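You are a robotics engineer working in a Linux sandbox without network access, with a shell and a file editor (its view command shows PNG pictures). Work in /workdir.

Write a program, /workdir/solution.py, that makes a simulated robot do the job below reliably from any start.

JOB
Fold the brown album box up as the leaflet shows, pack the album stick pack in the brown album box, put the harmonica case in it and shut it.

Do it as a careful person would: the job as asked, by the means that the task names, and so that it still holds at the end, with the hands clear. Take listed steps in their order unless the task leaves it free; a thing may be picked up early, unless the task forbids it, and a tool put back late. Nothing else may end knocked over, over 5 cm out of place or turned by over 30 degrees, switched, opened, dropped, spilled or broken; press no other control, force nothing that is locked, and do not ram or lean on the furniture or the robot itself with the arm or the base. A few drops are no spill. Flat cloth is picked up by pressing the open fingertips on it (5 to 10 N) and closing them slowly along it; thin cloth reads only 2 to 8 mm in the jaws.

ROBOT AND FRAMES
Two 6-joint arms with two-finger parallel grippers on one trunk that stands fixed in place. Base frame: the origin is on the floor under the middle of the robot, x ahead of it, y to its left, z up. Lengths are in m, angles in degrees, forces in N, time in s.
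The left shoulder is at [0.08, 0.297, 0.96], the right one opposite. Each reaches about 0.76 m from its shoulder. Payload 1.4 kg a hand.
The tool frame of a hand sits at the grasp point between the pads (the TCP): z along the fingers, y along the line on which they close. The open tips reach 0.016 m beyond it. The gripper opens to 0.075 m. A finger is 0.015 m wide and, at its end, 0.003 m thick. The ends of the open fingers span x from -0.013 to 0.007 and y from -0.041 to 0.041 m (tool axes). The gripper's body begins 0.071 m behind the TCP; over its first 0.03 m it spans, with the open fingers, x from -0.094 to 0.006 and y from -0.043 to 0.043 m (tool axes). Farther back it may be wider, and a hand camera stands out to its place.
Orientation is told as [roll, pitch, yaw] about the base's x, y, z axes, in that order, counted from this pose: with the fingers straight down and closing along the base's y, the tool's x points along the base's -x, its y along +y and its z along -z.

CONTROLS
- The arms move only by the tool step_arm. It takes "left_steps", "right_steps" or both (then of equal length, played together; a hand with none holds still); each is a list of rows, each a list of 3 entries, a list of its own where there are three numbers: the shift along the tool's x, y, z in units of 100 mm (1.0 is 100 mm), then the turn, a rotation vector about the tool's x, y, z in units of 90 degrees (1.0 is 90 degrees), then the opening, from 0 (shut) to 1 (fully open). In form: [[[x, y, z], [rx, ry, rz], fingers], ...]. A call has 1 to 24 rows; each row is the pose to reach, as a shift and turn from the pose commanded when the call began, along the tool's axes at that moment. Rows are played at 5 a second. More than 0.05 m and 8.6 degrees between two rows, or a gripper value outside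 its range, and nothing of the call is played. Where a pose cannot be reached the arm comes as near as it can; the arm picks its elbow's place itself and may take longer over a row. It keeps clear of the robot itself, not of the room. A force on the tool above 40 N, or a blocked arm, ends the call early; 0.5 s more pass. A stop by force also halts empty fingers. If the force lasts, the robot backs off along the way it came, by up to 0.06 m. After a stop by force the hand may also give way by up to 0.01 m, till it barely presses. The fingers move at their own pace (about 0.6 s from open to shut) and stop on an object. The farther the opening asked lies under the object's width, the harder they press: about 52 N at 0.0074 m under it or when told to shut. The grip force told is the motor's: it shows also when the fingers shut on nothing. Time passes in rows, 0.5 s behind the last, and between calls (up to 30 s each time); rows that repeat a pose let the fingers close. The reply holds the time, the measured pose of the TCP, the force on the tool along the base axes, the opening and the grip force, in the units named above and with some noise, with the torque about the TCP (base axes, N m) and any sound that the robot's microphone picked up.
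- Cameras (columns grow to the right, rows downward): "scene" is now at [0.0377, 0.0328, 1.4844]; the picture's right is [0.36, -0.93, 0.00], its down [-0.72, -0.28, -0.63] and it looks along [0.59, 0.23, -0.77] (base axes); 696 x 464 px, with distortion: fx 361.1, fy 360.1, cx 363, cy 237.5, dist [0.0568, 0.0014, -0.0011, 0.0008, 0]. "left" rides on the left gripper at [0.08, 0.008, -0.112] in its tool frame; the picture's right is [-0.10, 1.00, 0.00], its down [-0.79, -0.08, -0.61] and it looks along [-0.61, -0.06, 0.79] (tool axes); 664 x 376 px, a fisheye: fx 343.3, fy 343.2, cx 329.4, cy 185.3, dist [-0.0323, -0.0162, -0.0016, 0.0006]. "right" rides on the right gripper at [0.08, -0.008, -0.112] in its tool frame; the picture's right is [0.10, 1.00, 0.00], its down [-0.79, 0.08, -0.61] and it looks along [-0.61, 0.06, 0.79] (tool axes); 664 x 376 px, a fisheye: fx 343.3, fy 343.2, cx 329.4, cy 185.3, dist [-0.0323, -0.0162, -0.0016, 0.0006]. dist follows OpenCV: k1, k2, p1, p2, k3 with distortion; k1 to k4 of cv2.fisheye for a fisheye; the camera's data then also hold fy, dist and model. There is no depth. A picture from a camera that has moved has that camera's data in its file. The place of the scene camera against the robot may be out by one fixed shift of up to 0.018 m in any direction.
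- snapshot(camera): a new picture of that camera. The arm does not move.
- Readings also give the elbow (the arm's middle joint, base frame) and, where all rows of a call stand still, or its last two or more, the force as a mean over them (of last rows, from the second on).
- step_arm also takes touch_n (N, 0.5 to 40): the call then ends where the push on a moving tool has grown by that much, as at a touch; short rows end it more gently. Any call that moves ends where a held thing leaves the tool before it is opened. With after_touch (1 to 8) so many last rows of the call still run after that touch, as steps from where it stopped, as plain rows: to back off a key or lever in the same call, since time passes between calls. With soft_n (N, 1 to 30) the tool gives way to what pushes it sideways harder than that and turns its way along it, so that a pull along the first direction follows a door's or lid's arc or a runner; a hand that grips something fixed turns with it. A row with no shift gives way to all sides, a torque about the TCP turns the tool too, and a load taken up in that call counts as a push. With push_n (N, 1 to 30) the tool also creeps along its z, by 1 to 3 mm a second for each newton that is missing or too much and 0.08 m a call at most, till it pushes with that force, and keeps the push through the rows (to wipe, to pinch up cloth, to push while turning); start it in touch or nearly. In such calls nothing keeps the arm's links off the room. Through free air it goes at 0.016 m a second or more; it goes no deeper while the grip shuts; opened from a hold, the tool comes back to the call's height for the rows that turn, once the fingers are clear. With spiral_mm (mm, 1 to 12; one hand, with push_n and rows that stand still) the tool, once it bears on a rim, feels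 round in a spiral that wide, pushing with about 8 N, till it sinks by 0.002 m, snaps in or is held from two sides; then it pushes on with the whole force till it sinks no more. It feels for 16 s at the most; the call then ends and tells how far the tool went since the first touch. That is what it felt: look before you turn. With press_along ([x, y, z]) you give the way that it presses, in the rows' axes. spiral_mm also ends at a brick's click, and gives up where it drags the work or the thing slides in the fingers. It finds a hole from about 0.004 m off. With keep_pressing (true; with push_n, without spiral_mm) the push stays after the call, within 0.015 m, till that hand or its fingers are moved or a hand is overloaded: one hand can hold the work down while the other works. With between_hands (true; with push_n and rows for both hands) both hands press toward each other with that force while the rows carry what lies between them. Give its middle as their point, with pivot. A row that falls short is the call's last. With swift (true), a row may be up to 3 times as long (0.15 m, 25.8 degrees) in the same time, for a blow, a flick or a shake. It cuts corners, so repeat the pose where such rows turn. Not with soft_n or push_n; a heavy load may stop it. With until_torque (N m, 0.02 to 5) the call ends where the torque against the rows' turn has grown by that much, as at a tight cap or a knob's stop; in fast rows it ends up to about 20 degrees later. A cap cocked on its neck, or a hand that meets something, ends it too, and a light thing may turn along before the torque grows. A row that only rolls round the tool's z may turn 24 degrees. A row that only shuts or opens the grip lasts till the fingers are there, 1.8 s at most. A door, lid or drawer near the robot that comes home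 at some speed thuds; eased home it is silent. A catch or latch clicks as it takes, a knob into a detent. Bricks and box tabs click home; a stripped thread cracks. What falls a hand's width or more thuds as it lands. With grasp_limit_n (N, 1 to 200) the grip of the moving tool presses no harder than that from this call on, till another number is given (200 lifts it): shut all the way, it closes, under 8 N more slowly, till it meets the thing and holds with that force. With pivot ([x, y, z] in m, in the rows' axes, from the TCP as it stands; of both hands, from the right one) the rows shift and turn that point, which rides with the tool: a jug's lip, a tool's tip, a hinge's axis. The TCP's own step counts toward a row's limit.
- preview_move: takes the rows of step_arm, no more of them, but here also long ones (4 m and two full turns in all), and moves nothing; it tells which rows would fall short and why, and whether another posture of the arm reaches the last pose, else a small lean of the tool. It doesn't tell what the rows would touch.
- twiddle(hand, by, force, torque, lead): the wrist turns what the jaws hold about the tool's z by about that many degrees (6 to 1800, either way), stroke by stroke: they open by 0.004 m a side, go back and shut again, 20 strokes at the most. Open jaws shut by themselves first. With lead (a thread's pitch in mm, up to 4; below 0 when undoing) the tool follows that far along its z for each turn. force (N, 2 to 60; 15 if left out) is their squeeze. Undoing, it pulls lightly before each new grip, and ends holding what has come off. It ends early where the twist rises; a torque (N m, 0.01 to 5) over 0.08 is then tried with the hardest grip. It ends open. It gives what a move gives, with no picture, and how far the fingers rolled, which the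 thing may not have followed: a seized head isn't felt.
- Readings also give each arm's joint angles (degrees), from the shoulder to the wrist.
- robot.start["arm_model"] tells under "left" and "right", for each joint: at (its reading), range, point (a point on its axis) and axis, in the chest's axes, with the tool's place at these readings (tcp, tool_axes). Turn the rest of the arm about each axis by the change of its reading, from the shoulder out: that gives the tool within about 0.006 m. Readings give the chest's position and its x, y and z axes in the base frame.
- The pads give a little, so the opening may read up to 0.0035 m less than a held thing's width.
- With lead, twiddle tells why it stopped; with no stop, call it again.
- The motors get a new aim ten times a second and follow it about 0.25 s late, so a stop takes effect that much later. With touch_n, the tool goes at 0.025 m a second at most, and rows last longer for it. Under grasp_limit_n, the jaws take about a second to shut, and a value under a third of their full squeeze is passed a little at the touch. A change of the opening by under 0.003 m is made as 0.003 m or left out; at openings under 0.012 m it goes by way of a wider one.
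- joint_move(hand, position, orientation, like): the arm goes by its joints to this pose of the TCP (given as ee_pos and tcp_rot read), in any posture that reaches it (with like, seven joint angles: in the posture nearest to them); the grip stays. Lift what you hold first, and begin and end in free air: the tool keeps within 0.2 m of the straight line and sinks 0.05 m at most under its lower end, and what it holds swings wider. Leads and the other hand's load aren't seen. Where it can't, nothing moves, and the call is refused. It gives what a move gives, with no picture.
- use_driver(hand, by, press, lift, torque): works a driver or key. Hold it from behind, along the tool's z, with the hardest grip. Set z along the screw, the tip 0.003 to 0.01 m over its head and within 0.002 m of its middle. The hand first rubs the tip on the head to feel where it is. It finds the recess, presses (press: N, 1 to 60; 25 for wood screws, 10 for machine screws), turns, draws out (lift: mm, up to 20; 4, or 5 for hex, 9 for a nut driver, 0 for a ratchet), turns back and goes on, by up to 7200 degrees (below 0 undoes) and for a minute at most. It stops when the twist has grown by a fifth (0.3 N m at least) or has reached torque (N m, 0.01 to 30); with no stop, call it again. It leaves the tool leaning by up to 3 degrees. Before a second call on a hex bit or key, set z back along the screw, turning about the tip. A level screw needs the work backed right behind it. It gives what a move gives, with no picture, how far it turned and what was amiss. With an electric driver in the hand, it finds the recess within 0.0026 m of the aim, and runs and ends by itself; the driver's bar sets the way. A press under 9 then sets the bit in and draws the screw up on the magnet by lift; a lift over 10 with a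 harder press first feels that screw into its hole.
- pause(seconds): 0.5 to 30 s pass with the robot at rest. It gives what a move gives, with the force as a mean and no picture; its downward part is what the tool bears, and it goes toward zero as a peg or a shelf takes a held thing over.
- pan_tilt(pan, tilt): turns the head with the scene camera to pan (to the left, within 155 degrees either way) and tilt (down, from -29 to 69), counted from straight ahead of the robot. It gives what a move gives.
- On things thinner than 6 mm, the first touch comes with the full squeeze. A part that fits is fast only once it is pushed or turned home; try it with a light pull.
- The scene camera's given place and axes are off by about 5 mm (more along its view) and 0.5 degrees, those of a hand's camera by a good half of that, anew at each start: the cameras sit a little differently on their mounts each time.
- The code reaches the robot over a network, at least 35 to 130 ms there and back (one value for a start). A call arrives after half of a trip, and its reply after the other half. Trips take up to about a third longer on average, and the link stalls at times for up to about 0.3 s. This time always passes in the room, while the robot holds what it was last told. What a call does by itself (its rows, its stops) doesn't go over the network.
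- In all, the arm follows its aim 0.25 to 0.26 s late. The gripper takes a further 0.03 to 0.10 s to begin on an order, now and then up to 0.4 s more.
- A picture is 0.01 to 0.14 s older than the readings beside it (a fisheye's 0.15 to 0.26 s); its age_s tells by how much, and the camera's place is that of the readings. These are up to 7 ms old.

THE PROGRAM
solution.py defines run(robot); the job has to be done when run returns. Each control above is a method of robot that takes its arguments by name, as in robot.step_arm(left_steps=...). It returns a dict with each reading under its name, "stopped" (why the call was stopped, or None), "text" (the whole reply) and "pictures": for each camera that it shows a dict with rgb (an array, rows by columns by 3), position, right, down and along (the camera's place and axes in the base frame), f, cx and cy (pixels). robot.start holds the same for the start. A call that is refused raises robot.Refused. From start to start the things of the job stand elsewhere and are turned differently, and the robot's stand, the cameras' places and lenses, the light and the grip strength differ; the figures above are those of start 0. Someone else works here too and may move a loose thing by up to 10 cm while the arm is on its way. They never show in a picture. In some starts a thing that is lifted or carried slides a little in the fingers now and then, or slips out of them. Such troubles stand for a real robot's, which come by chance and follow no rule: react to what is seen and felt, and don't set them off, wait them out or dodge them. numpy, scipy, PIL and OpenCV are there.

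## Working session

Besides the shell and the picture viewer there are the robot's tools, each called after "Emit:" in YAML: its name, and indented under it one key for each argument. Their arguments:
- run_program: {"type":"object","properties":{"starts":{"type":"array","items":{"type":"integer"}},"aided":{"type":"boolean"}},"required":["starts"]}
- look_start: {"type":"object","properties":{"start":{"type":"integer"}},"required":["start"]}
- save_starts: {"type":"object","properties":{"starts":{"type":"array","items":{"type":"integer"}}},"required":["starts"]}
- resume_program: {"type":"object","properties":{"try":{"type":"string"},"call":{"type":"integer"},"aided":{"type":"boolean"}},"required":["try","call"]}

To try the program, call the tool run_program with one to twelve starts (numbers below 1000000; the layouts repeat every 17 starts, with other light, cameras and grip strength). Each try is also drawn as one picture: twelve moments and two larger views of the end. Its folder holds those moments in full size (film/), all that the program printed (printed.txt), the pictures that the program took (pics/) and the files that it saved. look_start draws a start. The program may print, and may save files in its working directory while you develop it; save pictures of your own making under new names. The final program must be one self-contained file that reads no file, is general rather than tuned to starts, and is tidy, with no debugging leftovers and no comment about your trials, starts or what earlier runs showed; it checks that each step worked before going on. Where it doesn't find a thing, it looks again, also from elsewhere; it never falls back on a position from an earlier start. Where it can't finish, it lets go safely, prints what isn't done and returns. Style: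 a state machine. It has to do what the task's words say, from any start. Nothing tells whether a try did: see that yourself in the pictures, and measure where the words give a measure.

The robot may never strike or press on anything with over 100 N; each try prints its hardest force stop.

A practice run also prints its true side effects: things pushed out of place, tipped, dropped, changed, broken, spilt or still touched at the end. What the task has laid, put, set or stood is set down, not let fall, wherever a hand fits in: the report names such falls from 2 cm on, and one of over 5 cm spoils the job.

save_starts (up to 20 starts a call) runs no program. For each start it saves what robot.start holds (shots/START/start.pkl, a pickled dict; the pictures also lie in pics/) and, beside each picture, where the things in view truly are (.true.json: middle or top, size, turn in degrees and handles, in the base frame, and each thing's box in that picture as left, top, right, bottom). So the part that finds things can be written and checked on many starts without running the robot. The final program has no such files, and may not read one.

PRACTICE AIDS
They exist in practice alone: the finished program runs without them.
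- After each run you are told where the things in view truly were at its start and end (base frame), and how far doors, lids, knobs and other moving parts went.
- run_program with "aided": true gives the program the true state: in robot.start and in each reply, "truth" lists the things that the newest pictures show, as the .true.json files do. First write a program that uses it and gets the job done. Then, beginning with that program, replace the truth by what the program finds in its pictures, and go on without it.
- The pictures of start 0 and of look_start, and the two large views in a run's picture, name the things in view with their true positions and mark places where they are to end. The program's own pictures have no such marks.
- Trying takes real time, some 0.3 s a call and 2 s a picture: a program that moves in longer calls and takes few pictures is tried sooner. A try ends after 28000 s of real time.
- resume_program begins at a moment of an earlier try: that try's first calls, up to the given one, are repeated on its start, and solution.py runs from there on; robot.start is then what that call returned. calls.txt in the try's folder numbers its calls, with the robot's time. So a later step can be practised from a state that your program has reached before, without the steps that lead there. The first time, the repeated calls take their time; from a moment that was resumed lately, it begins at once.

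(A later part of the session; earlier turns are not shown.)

View /tmp/m.png

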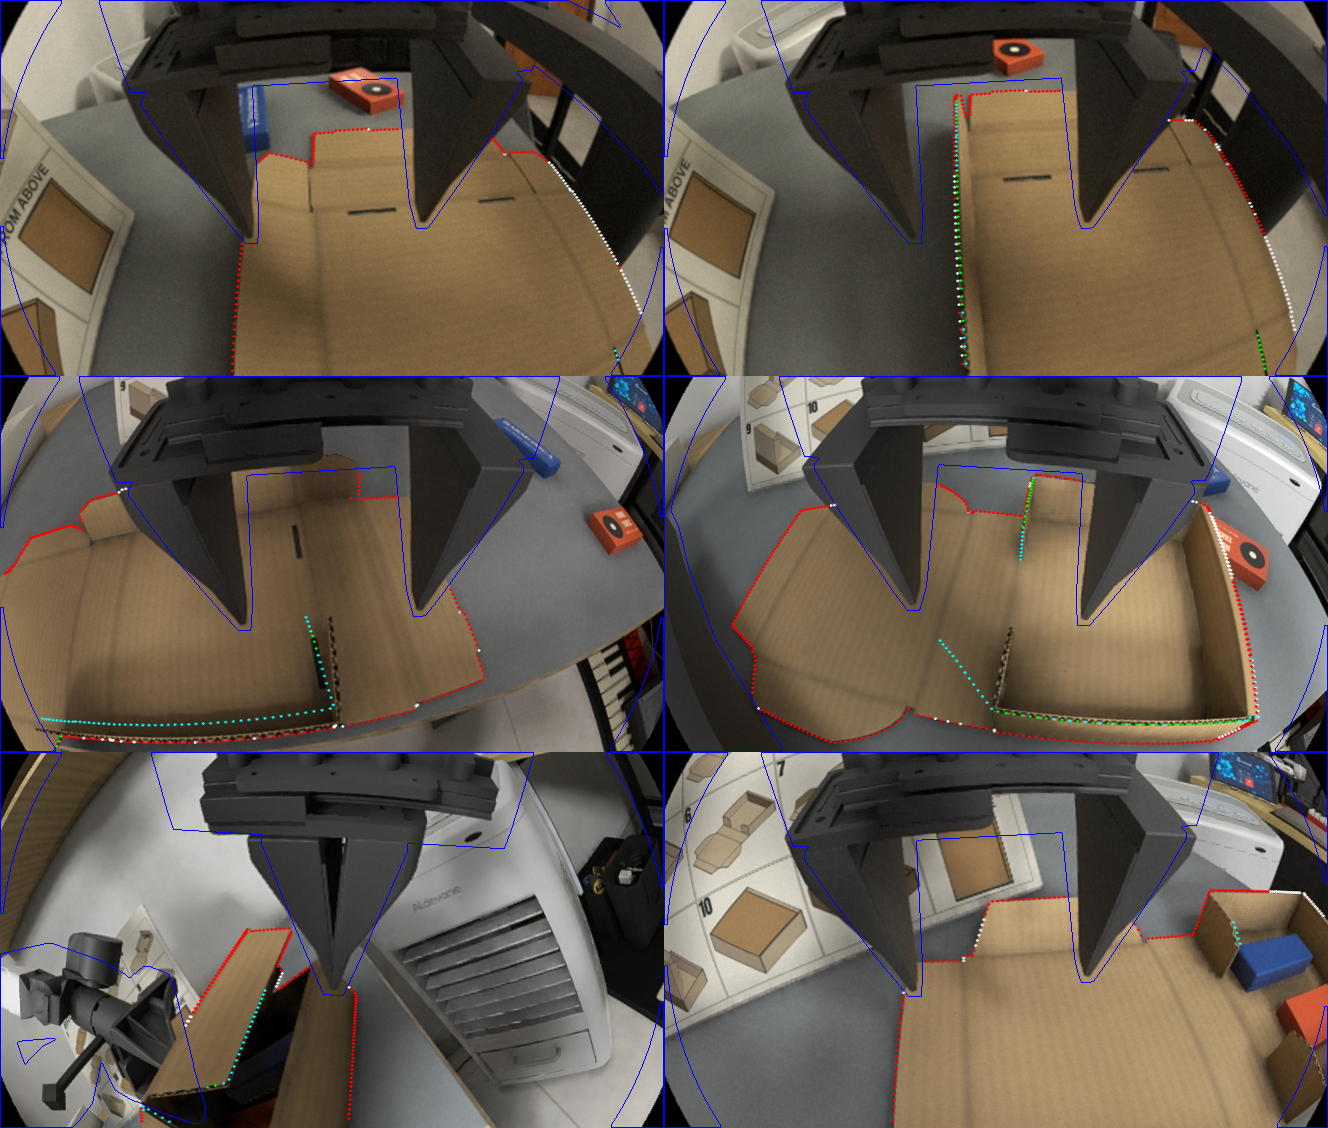

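```bash
cd /workdir/dev; cat > e1.py <<'EOF'
from ed import *
edit('35_find.py', ('''    wrong = (view.card > 0.5) & (outside > 2) & (outside < (35 if camera.fisheye else 12)) | (view.card < -0.5) & (inside > 3)
    return wrong.sum() / ((mask > view.blind).sum() + 1)''', '''    extra = (view.card > 0.5) & (outside > 2) & (outside < (35 if camera.fisheye else 12))
    lacking = (view.card < -0.5) & (inside > 3) & (view.brown > -0.06) & (view.rgb.sum(2) > 150)
    return (extra | lacking).sum() / ((mask > view.blind).sum() + 1)'''),
 ('''def best_fit(belief''', '''def second_thoughts(belief, view, fit, unsure, crease):
    """Scans a crease anew from a fit; gives the best fit, with a handicap for those that the scan does not favour."""
    slot, states = belief.slot(crease), scan_crease(belief, view, fit.x, crease, *unsure[crease])
    fits = [fit] + [fit_from(belief, view, x, unsure) for x in states if abs(x[slot] - fit.x[slot]) > 5]
    return max(fits, key=lambda fit: fit.merit - 0.06 * (abs(fit.x[slot] - states[0][slot]) > 5))


def best_fit(belief'''))
cut('35_find.py', '        fits = [fit_from(belief, view, overlay_card', '    return best\n', '''        fit = fit_from(belief, view, overlay_card(belief, view, x, 0.01, 0) if slid and unsure else x, unsure)
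        for crease in unsure:
            fit = second_thoughts(belief, view, fit, unsure, crease)
        best = max(best, fit, key=merit)
        if best.merit > 0.85:
            break
''')
edit('30_est.py', ('fit.merit > 0.68', 'fit.merit > 0.6'))
edit('35_find.py', ('fits[-1].merit > 0.96', 'fits[-1].merit > 0.9'))
EOF
python3 e1.py; ./mk.sh; export OMP_NUM_THREADS=1; (U=1 python3 tv.py '073_*' '076_*' > /tmp/tv.txt 2>&1 &) ; ls ../runs/076_start23/ck*; cat > t.py <<'EOF'
from ck import *
import glob
job=load(sorted(glob.glob('../runs/076_start24/ck*.bin'))[-1])
def parts(h,pose):
    q=job.belief.link_angles(h,pose.tcp,pose.R)[0]; p=pose.tcp+pose.push/250; R=pose.R
    return np.vstack([limb_points(h,p,R),p+R@(-0.043,0,-0.1),p+R@(0.08,0,-0.12),p]),q
N='upper elbow fore knuckle wrist body cam tcp'.split()
def show(box,hw,rw):
    F=CARD.frames(box,{'side L':88,'side R':88}); h=Pitcher(F,*hw).pose(0,press=14); r=Roller(F,*rw); print(box,hw,rw)
    for st in (r.DOWN[1],r.DOWN[3],r.DOWN[-1]):
        (a,qa),(b,qb)=parts('left',h),parts('right',r.station(*st)); d=cdist(a,b)*1000
        print('  ',st[:3],[(N[i//8],N[i%8],int(d.flat[i])) for i in np.argsort(d.ravel())[:5]])
show((418.7,183.7,-17.9),('side L',48,1,20),(35,1,25))
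show((357,200,24.4),('side R',48,-1,0),(35,-1,25))
show((303.6,147.5,26.1),('side R',48,-1,20),(0,-1,25))
show((375.1,56.8,21.6),('side L',28,-1,20),(-35,-1,15))
EOF
python3 t.py
```

```text
../runs/076_start23/ck0022.bin
../runs/076_start23/ck0035.bin
../runs/076_start23/ck0046.bin
../runs/076_start23/ck0056.bin
../runs/076_start23/ck0068.bin
../runs/076_start23/ck0078.bin
../runs/076_start23/ck0088.bin
../runs/076_start23/ck0113.bin
../runs/076_start23/ck0124.bin
../runs/076_start23/ck0137.bin
../runs/076_start23/ck0155.bin
../runs/076_start23/ck0168.bin
../runs/076_start23/ck0193.bin
../runs/076_start23/ck0217.bin
../runs/076_start23/ck0227.bin
../runs/076_start23/ck0251.bin
../runs/076_start23/ck0274.bin
../runs/076_start23/ck0285.bin
../runs/076_start23/ck0296.bin
../runs/076_start23/ck0318.bin
../runs/076_start23/ck0397.bin
../runs/076_start23/ck0416.bin
../runs/076_start23/ck0485.bin
../runs/076_start23/ck0544.bin
../runs/076_start23/ck0556.bin
(418.7, 183.7, -17.9) ('side L', 48, 1, 20) (35, 1, 25)
   (-43, 48, -13) [('cam', 'body', 94), ('cam', 'wrist', 117), ('tcp', 'tcp', 129), ('cam', 'tcp', 134), ('cam', 'cam', 139)]
   (-32, 31, -3) [('cam', 'body', 95), ('cam', 'wrist', 97), ('cam', 'cam', 119), ('tcp', 'tcp', 127), ('cam', 'knuckle', 133)]
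   (-27, 7, 0) [('cam', 'wrist', 91), ('cam', 'body', 101), ('cam', 'cam', 113), ('cam', 'knuckle', 117), ('tcp', 'tcp', 126)]
(357, 200, 24.4) ('side R', 48, -1, 0) (35, -1, 25)
   (-43, 48, -13) [('body', 'tcp', 157), ('wrist', 'body', 160), ('body', 'body', 167), ('tcp', 'tcp', 173), ('knuckle', 'body', 184)]
   (-32, 31, -3) [('body', 'body', 155), ('wrist', 'body', 157), ('body', 'tcp', 168), ('tcp', 'tcp', 171), ('wrist', 'wrist', 180)]
   (-27, 7, 0) [('body', 'body', 151), ('wrist', 'body', 160), ('tcp', 'tcp', 170), ('wrist', 'wrist', 176), ('body', 'tcp', 176)]
(303.6, 147.5, 26.1) ('side R', 48, -1, 20) (0, -1, 25)
   (-43, 48, -13) [('tcp', 'tcp', 151), ('body', 'tcp', 155), ('body', 'body', 166), ('wrist', 'body', 179), ('knuckle', 'body', 202)]
   (-32, 31, -3) [('tcp', 'tcp', 149), ('body', 'body', 151), ('body', 'tcp', 169), ('wrist', 'body', 172), ('wrist', 'wrist', 187)]
   (-27, 7, 0) [('body', 'body', 146), ('tcp', 'tcp', 149), ('wrist', 'body', 173), ('body', 'tcp', 178), ('body', 'wrist', 179)]
(375.1, 56.8, 21.6) ('side L', 28, -1, 20) (-35, -1, 15)
   (-43, 48, -13) [('body', 'cam', 107), ('wrist', 'cam', 130), ('tcp', 'tcp', 164), ('body', 'tcp', 168), ('tcp', 'cam', 175)]
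   (-32, 31, -3) [('body', 'cam', 92), ('wrist', 'cam', 126), ('tcp', 'cam', 150), ('tcp', 'tcp', 162), ('body', 'body', 175)]
   (-27, 7, 0) [('body', 'cam', 89), ('wrist', 'cam', 131), ('tcp', 'cam', 137), ('tcp', 'tcp', 161), ('wrist', 'wrist', 170)]
```

```bash
cd /workdir/runs; for s in 18; do echo "--- $s"; sed -n '/== front 0/,$p' 076_start$s/log.txt | grep -v "travel" | awk '/^ROOM/{f=1} f' | cut -c1-150 | head -13; done;  for s in 20 22 25; do echo "--- $s"; sed -n '/== front 0/,$p' 076_start$s/log.txt | grep -E "take|raise_wall|roll" | cut -c1-120 | tail -n +1 | awk '/raise_wall/{f=1} f' | head -11; done; grep -hE "STOP|OOR" 076_start{18,21,22}/log.txt | grep -v left-tool | cut -c1-170 | head -12
```

```text
--- 18
ROOM [('l', 'side R', 28, -1, 0), ('r', 35, -1, 25)] '13') [358.4 218.9  21.7]
226 LOOK r ok 0.95 dbox[9.2 0.5 0.3] feR=86/83
229 LOOK l ok 0.80 dbox[8.9 1.3 0.3] feR=86/83
230 take L (100,28,30) w32
231 take L (100,27,29) w2 g51 sR=90 box(352,220,22)
232 raise_wall L (98,50,54) w2 g51 back=16 lid=4 box(345,231,22,t21)
233 raise_wall R B(77,103) A(77,103) th-35 w0 g7
234 raise_wall R B(43,131) A(43,131) th-35 w0 g8
235 raise_wall R B(15,159) A(15,159) th-30 w0 g7
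236 raise_wall R B(-8,166) A(-8,166) th-20 w0 g7
237 raise_wall L (100,27,40) w2 g51 R B(12,86) A(12,86) th-21 w0 g7 back=3 front=4 lid=-0 box(351,222,22,t4)
238 raise_wall L (99,28,34) w2 g51 front=1 box(352,218,22)
239 roll R B(-12,87) A(-12,87) th-17 w0 g7
--- 20
245 raise_wall L (99,50,54) w2 g55 back=26 lid=4 box(319,174,33,t30)
246 raise_wall R B(77,102) A(77,102) th-35 w0 g42
247 raise_wall R B(51,131) A(51,131) th-34 w0 g42 front=7 inner=3 top=4
248 raise_wall R B(20,154) A(20,154) th-29 w0 g42 front=21 inner=8 sR=92 top=9 box(317,179,32,t30)
249 raise_wall R B(-2,165) A(-2,165) th-18 w0 g42 front=37
250 raise_wall L (99,36,28) w2 g55 R B(14,82) A(14,82) th-19 w0 g42 back=9 front=69 feL=85 sL=82 box(319,171,32)
251 raise_wall L (98,36,27) w2 g56 inner=6 sR=90 top=7
252 roll R B(3,82) A(3,82) th-15 w0 g42 front=83 feL=88 box(319,170,32)
253 roll R B(-10,82) A(-10,82) th-15 w0 g42 front=91 feL=91
254 roll R B(-10,81) A(-10,81) th-13 w0 g42
255 roll R B(-11,81) A(-11,81) th-13 w0 g42
--- 22
241 raise_wall L (98,51,56) w2 g53 back=29 box(362,131,46,t30)
242 raise_wall R B(78,101) A(78,101) th-35 w0 g40
243 raise_wall R B(53,131) A(53,131) th-34 w0 g41 front=8 inner=3 top=4
244 raise_wall R B(22,152) A(22,152) th-29 w0 g41 front=24 inner=8 top=9 box(360,133,46,t30)
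245 raise_wall R B(-5,164) A(-5,164) th-18 w0 g41 front=43 feR=87
246 raise_wall L (98,35,32) w2 g53 R B(15,86) A(15,86) th-19 w0 g41 back=10 front=72 feL=86 inner=6 top=7 box(361,129,44
247 raise_wall L (98,34,31) w2 g53
248 roll R B(1,82) A(1,82) th-15 w0 g40 front=85 feL=89 box(362,128,45)
249 roll R B(-8,82) A(-8,82) th-15 w0 g41 front=90 feR=90
250 roll R B(-9,79) A(-9,79) th-14 w0 g41
251 roll R B(-9,79) A(-9,79) th-13 w0 g41
--- 25
176 raise_wall L (97,53,62) w2 g59 back=3 lid=18 box(369,190,32,t21)
177 raise_wall R B(90,89) A(90,89) th-35 w0 g44
178 raise_wall R B(64,122) A(64,122) th-34 w0 g45 front=9 inner=4 top=5 box(369,192,32,t21)
179 raise_wall R B(25,155) A(25,155) th-29 w0 g44 front=30 inner=9 top=10 box(369,195,32,t21)
180 raise_wall R B(1,165) A(1,165) th-19 w0 g44 front=47 feR=86
181 raise_wall L (97,37,29) w2 g59 R B(12,86) A(12,86) th-19 w0 g44 back=-3 front=72 feL=86 inner=7 lid=2 sL=81 top=8 bo
182 raise_wall L (97,37,26) w2 g59 back=0 box(372,183,31)
183 roll R B(1,84) A(1,84) th-15 w0 g44 front=86 feL=89 feR=89
184 roll R B(-7,84) A(-7,84) th-15 w0 g44 front=90 feL=91
185 roll R B(-8,82) A(-8,82) th-14 w0 g44
186 roll R B(-8,82) A(-8,82) th-13 w0 g43
96 lift L B(-18,2) A(52,-0) th-2 w71 STOP stopped in row 1 (left hand): the force on the tool passed its limit at 40 N (th
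314 carry R (11,-95,58) w49 g25 !right hand OOR: row 15 (row 15: joint 4 at its end (1 is at the shoulder); short by 0.005 m and 5.0 degrees)
315 carry R (5,-92,58) w49 g24 !right hand OOR: row 1 (row 1: joint 4 at its end (1 is at the shoulder); short by 0.004 m and 4.0 degrees)
316 carry R (5,-90,59) w49 g25 !right hand OOR: row 1 (row 1: joint 4 at its end (1 is at the shoulder); short by 0.005 m and 4.0 degrees)
317 carry R (1,-84,57) w49 g25 box(377,12,36) !right hand OOR: row 2 (row 2: joint 4 at its end (1 is at the shoulder); short by 0.003 m and 5.0 degrees)
319 release R (-16,-82,50) w64 !right hand OOR: row 2 (row 2: joint 4 at its end (1 is at the shoulder); short by 0.013 m and 0.0 degrees)
380 carry L (113,-75,71) w36 g26 box(329,5,34) STOP stopped in row 9 (left hand): the arm was blocked; the commanded pose is now the
438 lift L B(-27,2) A(43,-0) th-2 w70 STOP stopped in row 2 (left hand): the force on the tool passed its limit at 40 N (th
594 lift L B(226,1) A(226,1) th-49 w0 box(473,-99,27) STOP stopped in row 8 (left hand): the force on the tool passed its limit at 40 N (th
39 lift L B(-23,2) A(48,-1) th-2 w72 STOP stopped in row 2 (left hand): the force on the tool passed its limit at 40 N (th
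43 lift L B(-13,5) A(34,32) th30 w54 sR=20 box(356,59,51) STOP stopped in row 4 (left hand): the force on the tool passed its limit at 40 N (th
271 travel L w0 g41 !left hand OOR: row 5 (row 5: joint 4 at its end (1 is at the shoulder); short by 0.006 m and 0.0 degrees)
```

```bash
cd /workdir/dev; tail -40 /tmp/tv.txt; wc -l src/*.py; pgrep -af tv.py
```

```text
   183 src/10_geom.py
   147 src/20_card.py
   309 src/30_est.py
   239 src/35_find.py
   219 src/40_arm.py
   224 src/50_strokes.py
   366 src/55_strokes.py
   215 src/60_plan.py
   201 src/65_bench.py
   367 src/70_job.py
  2470 total
```

```bash
cd /workdir/dev; cat src/55_strokes.py
```

```text
class Pitcher(WallHolder):
    """Holds a side wall and pitches the box, so that its front comes off the table."""

    WAYS = (("side L", "side R"), (28, 48), (1, -1), range(0, 25, 5))

    @property
    def outline(self):
        return [self.pose(0, WIDE, 55), self.pose(0, press=14), self.pose(self.pitch)]

    @property
    def duet(self):
        return [self.pose(self.pitch)] * 2 + [self.pose(0, press=14)] * 4

    @property
    def pitch(self):
        """The pitch that lifts the front crease by half the base's depth."""
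        return np.arcsin(HALF_Y / (HALF_Y + self.hinge)) / RAD

    def front_crease(self, pitch):
        return polar(HALF_Y + self.hinge, pitch) - (HALF_Y + self.hinge, 0)


class Roller(Straddle):
    """Pushes the front wall up and rolls its inner wall over the ears and down into the box."""

    WAYS = ((0, 35, -35), (1, -1), range(-25, 26, 5))
    # The inner fingertip's place, the hand's tilt, the gap, the push inward and the push down.
    OVER = ((2, 83, -15, 0, 2, 0), (-11, 83, -15, 0, 3, 0), (-23, 79, -15, 0, 5.5, 2), (-31, 74, -15, 10, 5, 3.5))
    ASTRIDE = ((-33, 73, -15, 68, 4.5, 3.5), (-34, 72, -31, 68, 4.5, 3.5), (-38, 68, -31, 47, 4.5, 4.5))
    DOWN = ((-43, 57, -21, 48, 3.5, 6), (-43, 48, -13, 46, 3.5, 7), (-39, 40, -8, 40, 3.5, 9), (-32, 31, -3, 33, 3, 10),
            (-30, 18, 0, 30, 3, 10), (-27, 7, 0, 27, 3, 8))

    def __init__(self, frames, along, flip, lean):
        super().__init__(frames, "front", along, flip, lean)
        self.cost += abs(along) / 10

    @property
    def outline(self):
        return [self.vantage()] + self.duet

    @property
    def duet(self):
        return [self.tip((80, 100), -35), self.tip((-10, 165), -20)] + [
            self.station(*station) for station in (self.OVER[2], self.DOWN[1], self.DOWN[-1])] + [self.pinch(0)]

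    def vantage(self):
        return self.pose((10, 120), 0, 0, WIDE)

    def tip(self, place, tilt, gap=0, **loads):
        return self.pose(place, -gap / 2 - 1.5, tilt, gap, **loads)

    def station(self, out, up, tilt, gap, inward, press):
        return self.tip((out, up), tilt, gap, inward=inward, press=press)

    @staticmethod
    def behind(front, slope, along):
        """The place behind the inner wall when the front wall and itself have these slopes."""
        return polar(48.9, front) + polar(6.5, front + 0.25 * (slope - front)) + polar(along, slope) + polar(3, slope - 90)

    def raise_wall(self, arm, holder, hold):
        """Gets behind the front while the other hand pitches the box, and stands it up as the box comes level."""
        rig, taken, crease = arm.rig, holder.here().at, hold.front_crease(hold.pitch)
        holder.glide(*[hold.pose(p, press=1) for p in np.linspace(0, hold.pitch, 6)], spin=25)
        start = crease + polar(107, hold.pitch - 2) - polar(30, 65)
        middle, last = crease + self.behind(65, 70, 28), self.behind(78, 86, 30)
        arm.glide(self.tip(start + (45, 50), -35), self.tip(start + (16, 0), -35))
        for pose in (self.tip((start + middle) / 2 + 5, -35, inward=0.2), self.tip(middle, -30, inward=0.4),
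                     self.tip(crease + last, -20, inward=0.7)):
            rig.follow({arm: pose}, 0.008, speed=0.04)
        pitches = np.linspace(hold.pitch, 0, 16)[1:]
        rig.move({arm: [self.tip(hold.front_crease(p) + last, -20, inward=1) for p in pitches],
                  holder: [hold.pose(p, press=1) for p in pitches]}, speed=0.2)
        holder.glide(hold.pose(0, press=14))
        self.origin = self.origin + (holder.here().at - taken) * (1, 1, 0)

    def roll(self, arm):
        """Takes the inner wall over the ears and down, leaning harder wherever it holds back."""
        arm.lead = np.zeros(3)
        for out, up, tilt, gap, inward, press in self.OVER:
            for extra in range(4):
                arm.glide(self.station(out, up, tilt, gap, inward + extra, press), speed=0.04)
                if self.measure(arm, -arm.width * 500 - 1.5)[0] < out + 7:
                    break
        for station in self.ASTRIDE:
            arm.glide(self.station(*station), dwell=2, spin=20)
        for out, up, tilt, gap, inward, press in self.DOWN:
            for extra in range(4):
                arm.glide(self.station(out, up, tilt, gap - 2 * extra, inward, press + 3 * extra), speed=0.04)
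                if self.measure(arm, -arm.width * 500 - 1.5)[1] < up + 7:
                    break

    def pinch(self, gap):
        return self.pose((1.5, 2), max(gap, 9) / 2, 0, max(gap, 9), press=3, inward=3 * (gap > 15),
                         squeeze=max(9 - gap, 0))

    def clamp(self, arm):
        """Pinches the two walls together at their foot."""
        arm.glide(self.pinch(19), dwell=2)
        arm.glide(self.pinch(0), dwell=5)
        self.origin = self.origin + self.out * (self.measure(arm)[0] + 3) / 1000

    def lock(self, arm, other, presser):
        """Eases the pinch while the other hand presses on the wall's top, till the tabs click into their slots."""
        other.glide(presser.pose(8))
        for press in (16, 22, 26, 30):
            other.glide(presser.pose(press=press), speed=0.02, dwell=2)
            for gap in (10, 13, 0):
                if arm.rig.clicks < 2:
                    arm.glide(self.pinch(gap), dwell=4)
            if arm.rig.clicks >= 2:
                break
        other.glide(presser.pose(press=1), presser.pose(60))
        arm.glide(self.pose((-3, 5), 0, 0, 28), dwell=2)
        arm.glide(self.pose((-3, 75), 0, 0, 28))


class Presser:
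    """Presses on one end of the front wall's top with the shut fingertips."""

    WAYS = ((-75, 75), (-90, -70), range(5, 50, 10))

    def __init__(self, frames, x, heading, lean):
        self.at = on_card(frames, x, 5 - HALF_Y, WALL + 4)
        self.R = frames[0][0] @ rot(EY * np.sign(x) * lean) @ facing(heading)
        self.cost = lean / 15 + abs(heading + 90) / 7

    @property
    def outline(self):
        return [self.pose(60), self.pose(press=22)]

    @property
    def duet(self):
        return self.outline

    def pose(self, up=0, press=0):
        return Pose(self.at + EZ * up / 1000, self.R, 0, TIP - EX * 0.003, -EZ * press)


class Packer:
    """Holds an item by its long sides; the hand may lean along the item."""

    WAYS = ((0, 180), range(-20, 45, 5))

    def __init__(self, frames, item, turn, lean):
        self.item, self.lean, self.cost = item, lean, abs(lean) / 10
        self.berth = Footing(on_card(frames, item.berth, 0, 0), bearing(frames[0][0][:, 1]) + turn)

    @property
    def outline(self):
        return [self.vantage(self.berth), self.pose(self.berth, 70, WIDE), self.pose(self.berth, THICK)]

    def vantage(self, footing):
        pose = self.pose(footing, 0, WIDE)
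        back = pose.R @ (0.02, 0, -0.075)
        return pose.but(at=pose.at + back + EZ * (0.07 - back[2]))

    def pose(self, footing, up, spare=0, press=0, shut=False):
        """The fingertips are at the item when that stands `up` mm over this footing."""
        return Pose(footing.place + EZ * (up + 7) / 1000, facing(footing.turn, self.lean),
                    min(self.item.size[1] + spare / 1000, FULL_OPEN), push=-EZ * press, aim=0 if shut else None)

    def holds(self, arm):
        return abs(arm.width - self.item.size[1]) < 0.006

    def take(self, arm):
        footing = self.item.footing
        arm.glide(self.pose(footing, 35, 20), self.pose(footing, 0, 20), speed=0.05)
        arm.glide(self.pose(footing, 0, 3), dwell=1)
        arm.glide(self.pose(footing, 0, shut=True), dwell=8, grasp_limit_n=25)
        return self.holds(arm)

    def carry(self, arm, obstacles):
        """Takes the item to its berth, no higher than need be; tells whether it got there."""
        ends = (self.item.footing, self.berth)
        places = np.linspace(ends[0].place, ends[1].place, 16)
        turns = np.linspace(*[wrap(end.turn - bearing(end.place - ROOT[arm.hand])) for end in ends], 16)
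        near = np.linalg.norm((places[:, None] - obstacles)[..., :2], axis=-1) < 0.085
        ups = ndimage.maximum_filter1d(np.where(near, obstacles[:, 2] - TABLE, 0).max(1) * 1000 + 13, 3)
        way = [self.pose(Footing(place, turn + bearing(place - ROOT[arm.hand])), up, shut=True)
               for place, turn, up in zip(places, turns, ups)]
        for part in (way[:1], way[1:8], way[8:], [self.pose(self.berth, 14, shut=True)]):
            arm.glide(*part, speed=0.1)
            if not self.holds(arm):
                return False
        arm.glide(self.pose(self.berth, THICK, press=3, shut=True), speed=0.02)
        return True

    def release(self, arm):
        here = arm.here().but(width=min(self.item.size[1] + 0.014, FULL_OPEN))
        arm.glide(here, dwell=3, grasp_limit_n=200)
        arm.glide(here.but(at=(*here.at[:2], TABLE + 0.08)))


class Puller:
    """Draws an item nearer with the shut fingertips pressed on its top."""

    WAYS = [(lean, roll) for lean in range(0, 64, 7) for roll in (0, 90, -90) if roll or lean < 45]

    def __init__(self, hand, item, lean, roll):
        self.hand, self.item, self.lean, self.roll = hand, item, lean, roll

    def pose(self, place, up=0, press=0, pull=(0, 0, 0)):
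        R = facing(bearing(place - ROOT[self.hand]), self.lean, self.roll)
        return Pose((*place[:2], TABLE + self.item.size[2] + up / 1000), R, 0,
                    TIP - np.sign(R[2].round(2)) * (0.005, 0.003, 0), pull - EZ * press)

    def draw(self, arm, goal):
        start = self.item.footing.place
        arm.glide(self.pose(start, 35), self.pose(start, 10))
        arm.glide(self.pose(start, press=4), speed=0.02)
        arm.glide(*[self.pose(at, press=4, pull=unit(goal - start) * 1.5) for at in np.linspace(start, goal, 6)],
                  speed=0.05)
        arm.glide(self.pose(goal), self.pose(goal, 50))


class Closer(Straddle):
    """Lifts the lid and brings it over; `total` is the lid's fold plus that of the back wall."""

    AJAR = 149
    WAYS = ((1, -1), range(-25, 26, 5))

    def __init__(self, frames, flip, lean):
        super().__init__(frames, "back", 0, flip, lean)
        self.low = Straddle(frames, "back", 0, flip, flip * min(flip * lean, 5))        # keeps its body off the table
        self.reach, self.proud = 48, 0      # where the finger bears at last: how far in, and how far off the lid

    @property
    def outline(self):
        return [self.pose((200, 120), 0, -15, WIDE), self.entry(0, 0), self.tip((228, 3), -50), self.under(193, 30),
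                self.under(193, 54), self.under(62, 25), self.behind(90, 12, 75), self.tip((-43, 93), -33, WIDE)] \
            + self.duet

    @property
    def duet(self):
        return [self.astride(self.AJAR)] * 2

    def tip(self, place, tilt, gap=0, **loads):
        return (self.low if place[1] < 20 else self).pose(place, -gap / 2 - 3, tilt, gap, **loads)

    def under(self, radius, slope, force=0):
        """The fingertips are this far from the foot of the back wall, and push it round."""
        return self.tip(polar(radius, slope), -50, inward=force * sin(slope), press=-force * cos(slope))

    def behind(self, back, lid, along, force=0):
        """The fingertips push on the lid, this far from its crease."""
        total = back + lid
        return self.tip(polar(48.9, back) + polar(along, total) + polar(THICK / 2, total - 90),
                        np.interp(total, (70, 100), (-50, -45)), inward=force * sin(total), press=-force * cos(total))

    def lid_height(self, total):
        return 48.9 - (self.reach * sin(total) + THICK / 2) / cos(total)

    def astride(self, total, inward=1, press=3):
        """One finger bears on the lid, and the other backs the back wall."""
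        return self.tip((-self.reach, self.lid_height(total) + self.proud), -45,
                        min((self.reach + 2) / cos(45) - 3, WIDE), inward=inward, press=press)

    def entry(self, back, lid):
        """Where the hand begins: behind the back wall if that stands up, or else beyond the lid's end."""
        return self.under(100, 28) if back + lid > 62 else self.tip(polar(48.9, back) + polar(196, back + lid) + (0, 40), -50)

    def lift(self, arm, slope):
        """Gets under the end of the lid, lifts it and slides down to its root; yields whether each move went."""
        if slope < 12:
            yield arm.glide(self.tip((232, 12), -50))
            yield arm.glide(self.tip((228, 3), -50, press=2), self.tip((195, 3), -50, press=1, inward=1.5), speed=0.02)
            yield arm.rig.follow({arm: self.tip((192, 12), -50, inward=1.5)}, 0.008, speed=0.03)
            arm.lead = np.zeros(3)
        else:
            yield arm.glide(self.under(240, slope - 10), self.under(190, slope - 10))
        yield arm.glide(*[self.under(191, angle, 1.2) for angle in np.linspace(max(slope, 10), 54, 5)], speed=0.06)
        yield arm.glide(self.under(62, 25))

    def sweep(self, arm, back, lid):
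        """Stands the back wall up before it bends the lid, as else the wings would run into the ears."""
        if back + lid <= 62:
            yield from self.lift(arm, back + 0.75 * lid)
        lid = max(lid, 8)
        for angles in ((30, 45, 60), (75, 90)):
            yield arm.glide(*[self.behind(angle, lid, 12, 3.5) for angle in angles], speed=0.04)
        for fold, along, force in ((12, 75, 2), (24, 75, 3.5), (36, 68, 3.5), (46, 62, 3.5)):
            if fold > lid:
                yield arm.rig.follow({arm: self.behind(90, fold, along, force)}, 0.012)
        for gap in (0, WIDE):
            yield arm.glide(self.tip((-43, 93), -33, gap, inward=3, press=2), speed=0.04, dwell=gap > 0)

    def settle(self, arm):
        """Presses the lid down till it is ajar, and stops pushing the box; tells whether it went."""
        for total in (143, 147, self.AJAR):
            arm.rig.follow({arm: self.astride(total, 2.5)}, 0.012)
        out, up = self.measure(arm, -arm.width * 500 - 3)
        self.reach, arm.lead = np.clip(-out, 36, 53), arm.lead * EZ
        arm.glide(self.astride(self.AJAR))
        return -out > 32 and up < self.lid_height(self.AJAR) + 12

    def bear(self, arm, total):
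        """Notes where the finger is on a lid that is seen to stand at this angle."""
        out, up = self.measure(arm, -arm.width * 500 - 3)
        self.reach = np.clip(-out, 36, 53)
        self.proud = np.clip(up - self.lid_height(total), -8, 8)

    def leave(self, arm):
        arm.lead = np.zeros(3)
        arm.glide(*[self.tip(place, -45, WIDE) for place in ((5 - self.reach, 88), (-15, 105), (30, 110), (90, 110))],
                  speed=0.05)


class Tucker(Straddle):
    """Holds the box down while the lid comes over; then one finger leads the flap in, and the other the lid down."""

    WAYS = Closer.WAYS
    GAP = 40

    def __init__(self, frames, flip, lean):
        super().__init__(frames, "front", 0, flip, lean)

    @property
    def outline(self):
        return [self.aside(), self.hold(40), self.hold(press=14), self.tip((-10, 138))] + self.duet

    @property
    def duet(self):
        return [self.tip((-15, 53)), self.tip((10, 27), press=7)]

    def tip(self, place, **loads):
        return self.pose(place, self.GAP / 2, -35, self.GAP, **loads)

    def hold(self, up=0, press=0):
        return self.pose((-2, 50 + up), 0, -40, 0, press=press, inward=press / 4)

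    def aside(self, back=0):
        pose = self.pose((70, 100), 0, -45, 0)
        return pose.but(at=pose.at + pose.R @ (0.04, 0, -back))

    @staticmethod
    def on_flap(back, total, flap):
        """A place on the flap's outer face, near its edge."""
        out, up = polar(48.9, back) + polar(153.1, total) + polar(31, total + flap) + polar(THICK / 2, total + flap - 90)
        return np.array([-out - 2 * HALF_Y, up])

    def lead(self, arm, closer, stations):
        """Goes through these places with these pushes, which the other hand meets behind the back wall."""
        for place, inward in stations:
            goal = self.tip(place, inward=inward, press=1.5)
            backing = closer.goal.but(at=closer.goal.at - closer.lead, push=self.out * inward)
            arm.rig.move({arm: [goal], closer: [backing]}, speed=0.05)
            arm.catch_up(goal, 0.012)

    def bend(self, arm, closer, back, total, flap):
        above = self.on_flap(back, total - 8, flap)
        arm.glide(self.tip(above + (40, 5)), self.tip(above))
        arm.glide(self.tip(self.on_flap(back, total + 1, flap + 5), press=1), speed=0.04)
        self.lead(arm, closer, (((-4, 100), 1), ((-6, 91), 2.5), ((-12, 83), 3.5), ((-13, 81), 3.5)))

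    def lower(self, arm, closer):
        self.lead(arm, closer, (((-14, 79), 3.5), ((-15, 72), 3.5), ((-15.5, 63), 3.5), ((-15.5, 54), 3.5)))
        arm.lead = arm.lead * EZ
        self.lead(arm, closer, (((-9, 57), 1), ((11, 57), 0)))

    def press(self, arm):
        arm.glide(self.tip((10, 27), press=7), speed=0.03)
        arm.rig.call("pause", seconds=10)
        arm.lead = np.zeros(3)
        arm.glide(self.tip((10, 34)), self.tip((14, 55)), self.aside(), speed=0.04)
```

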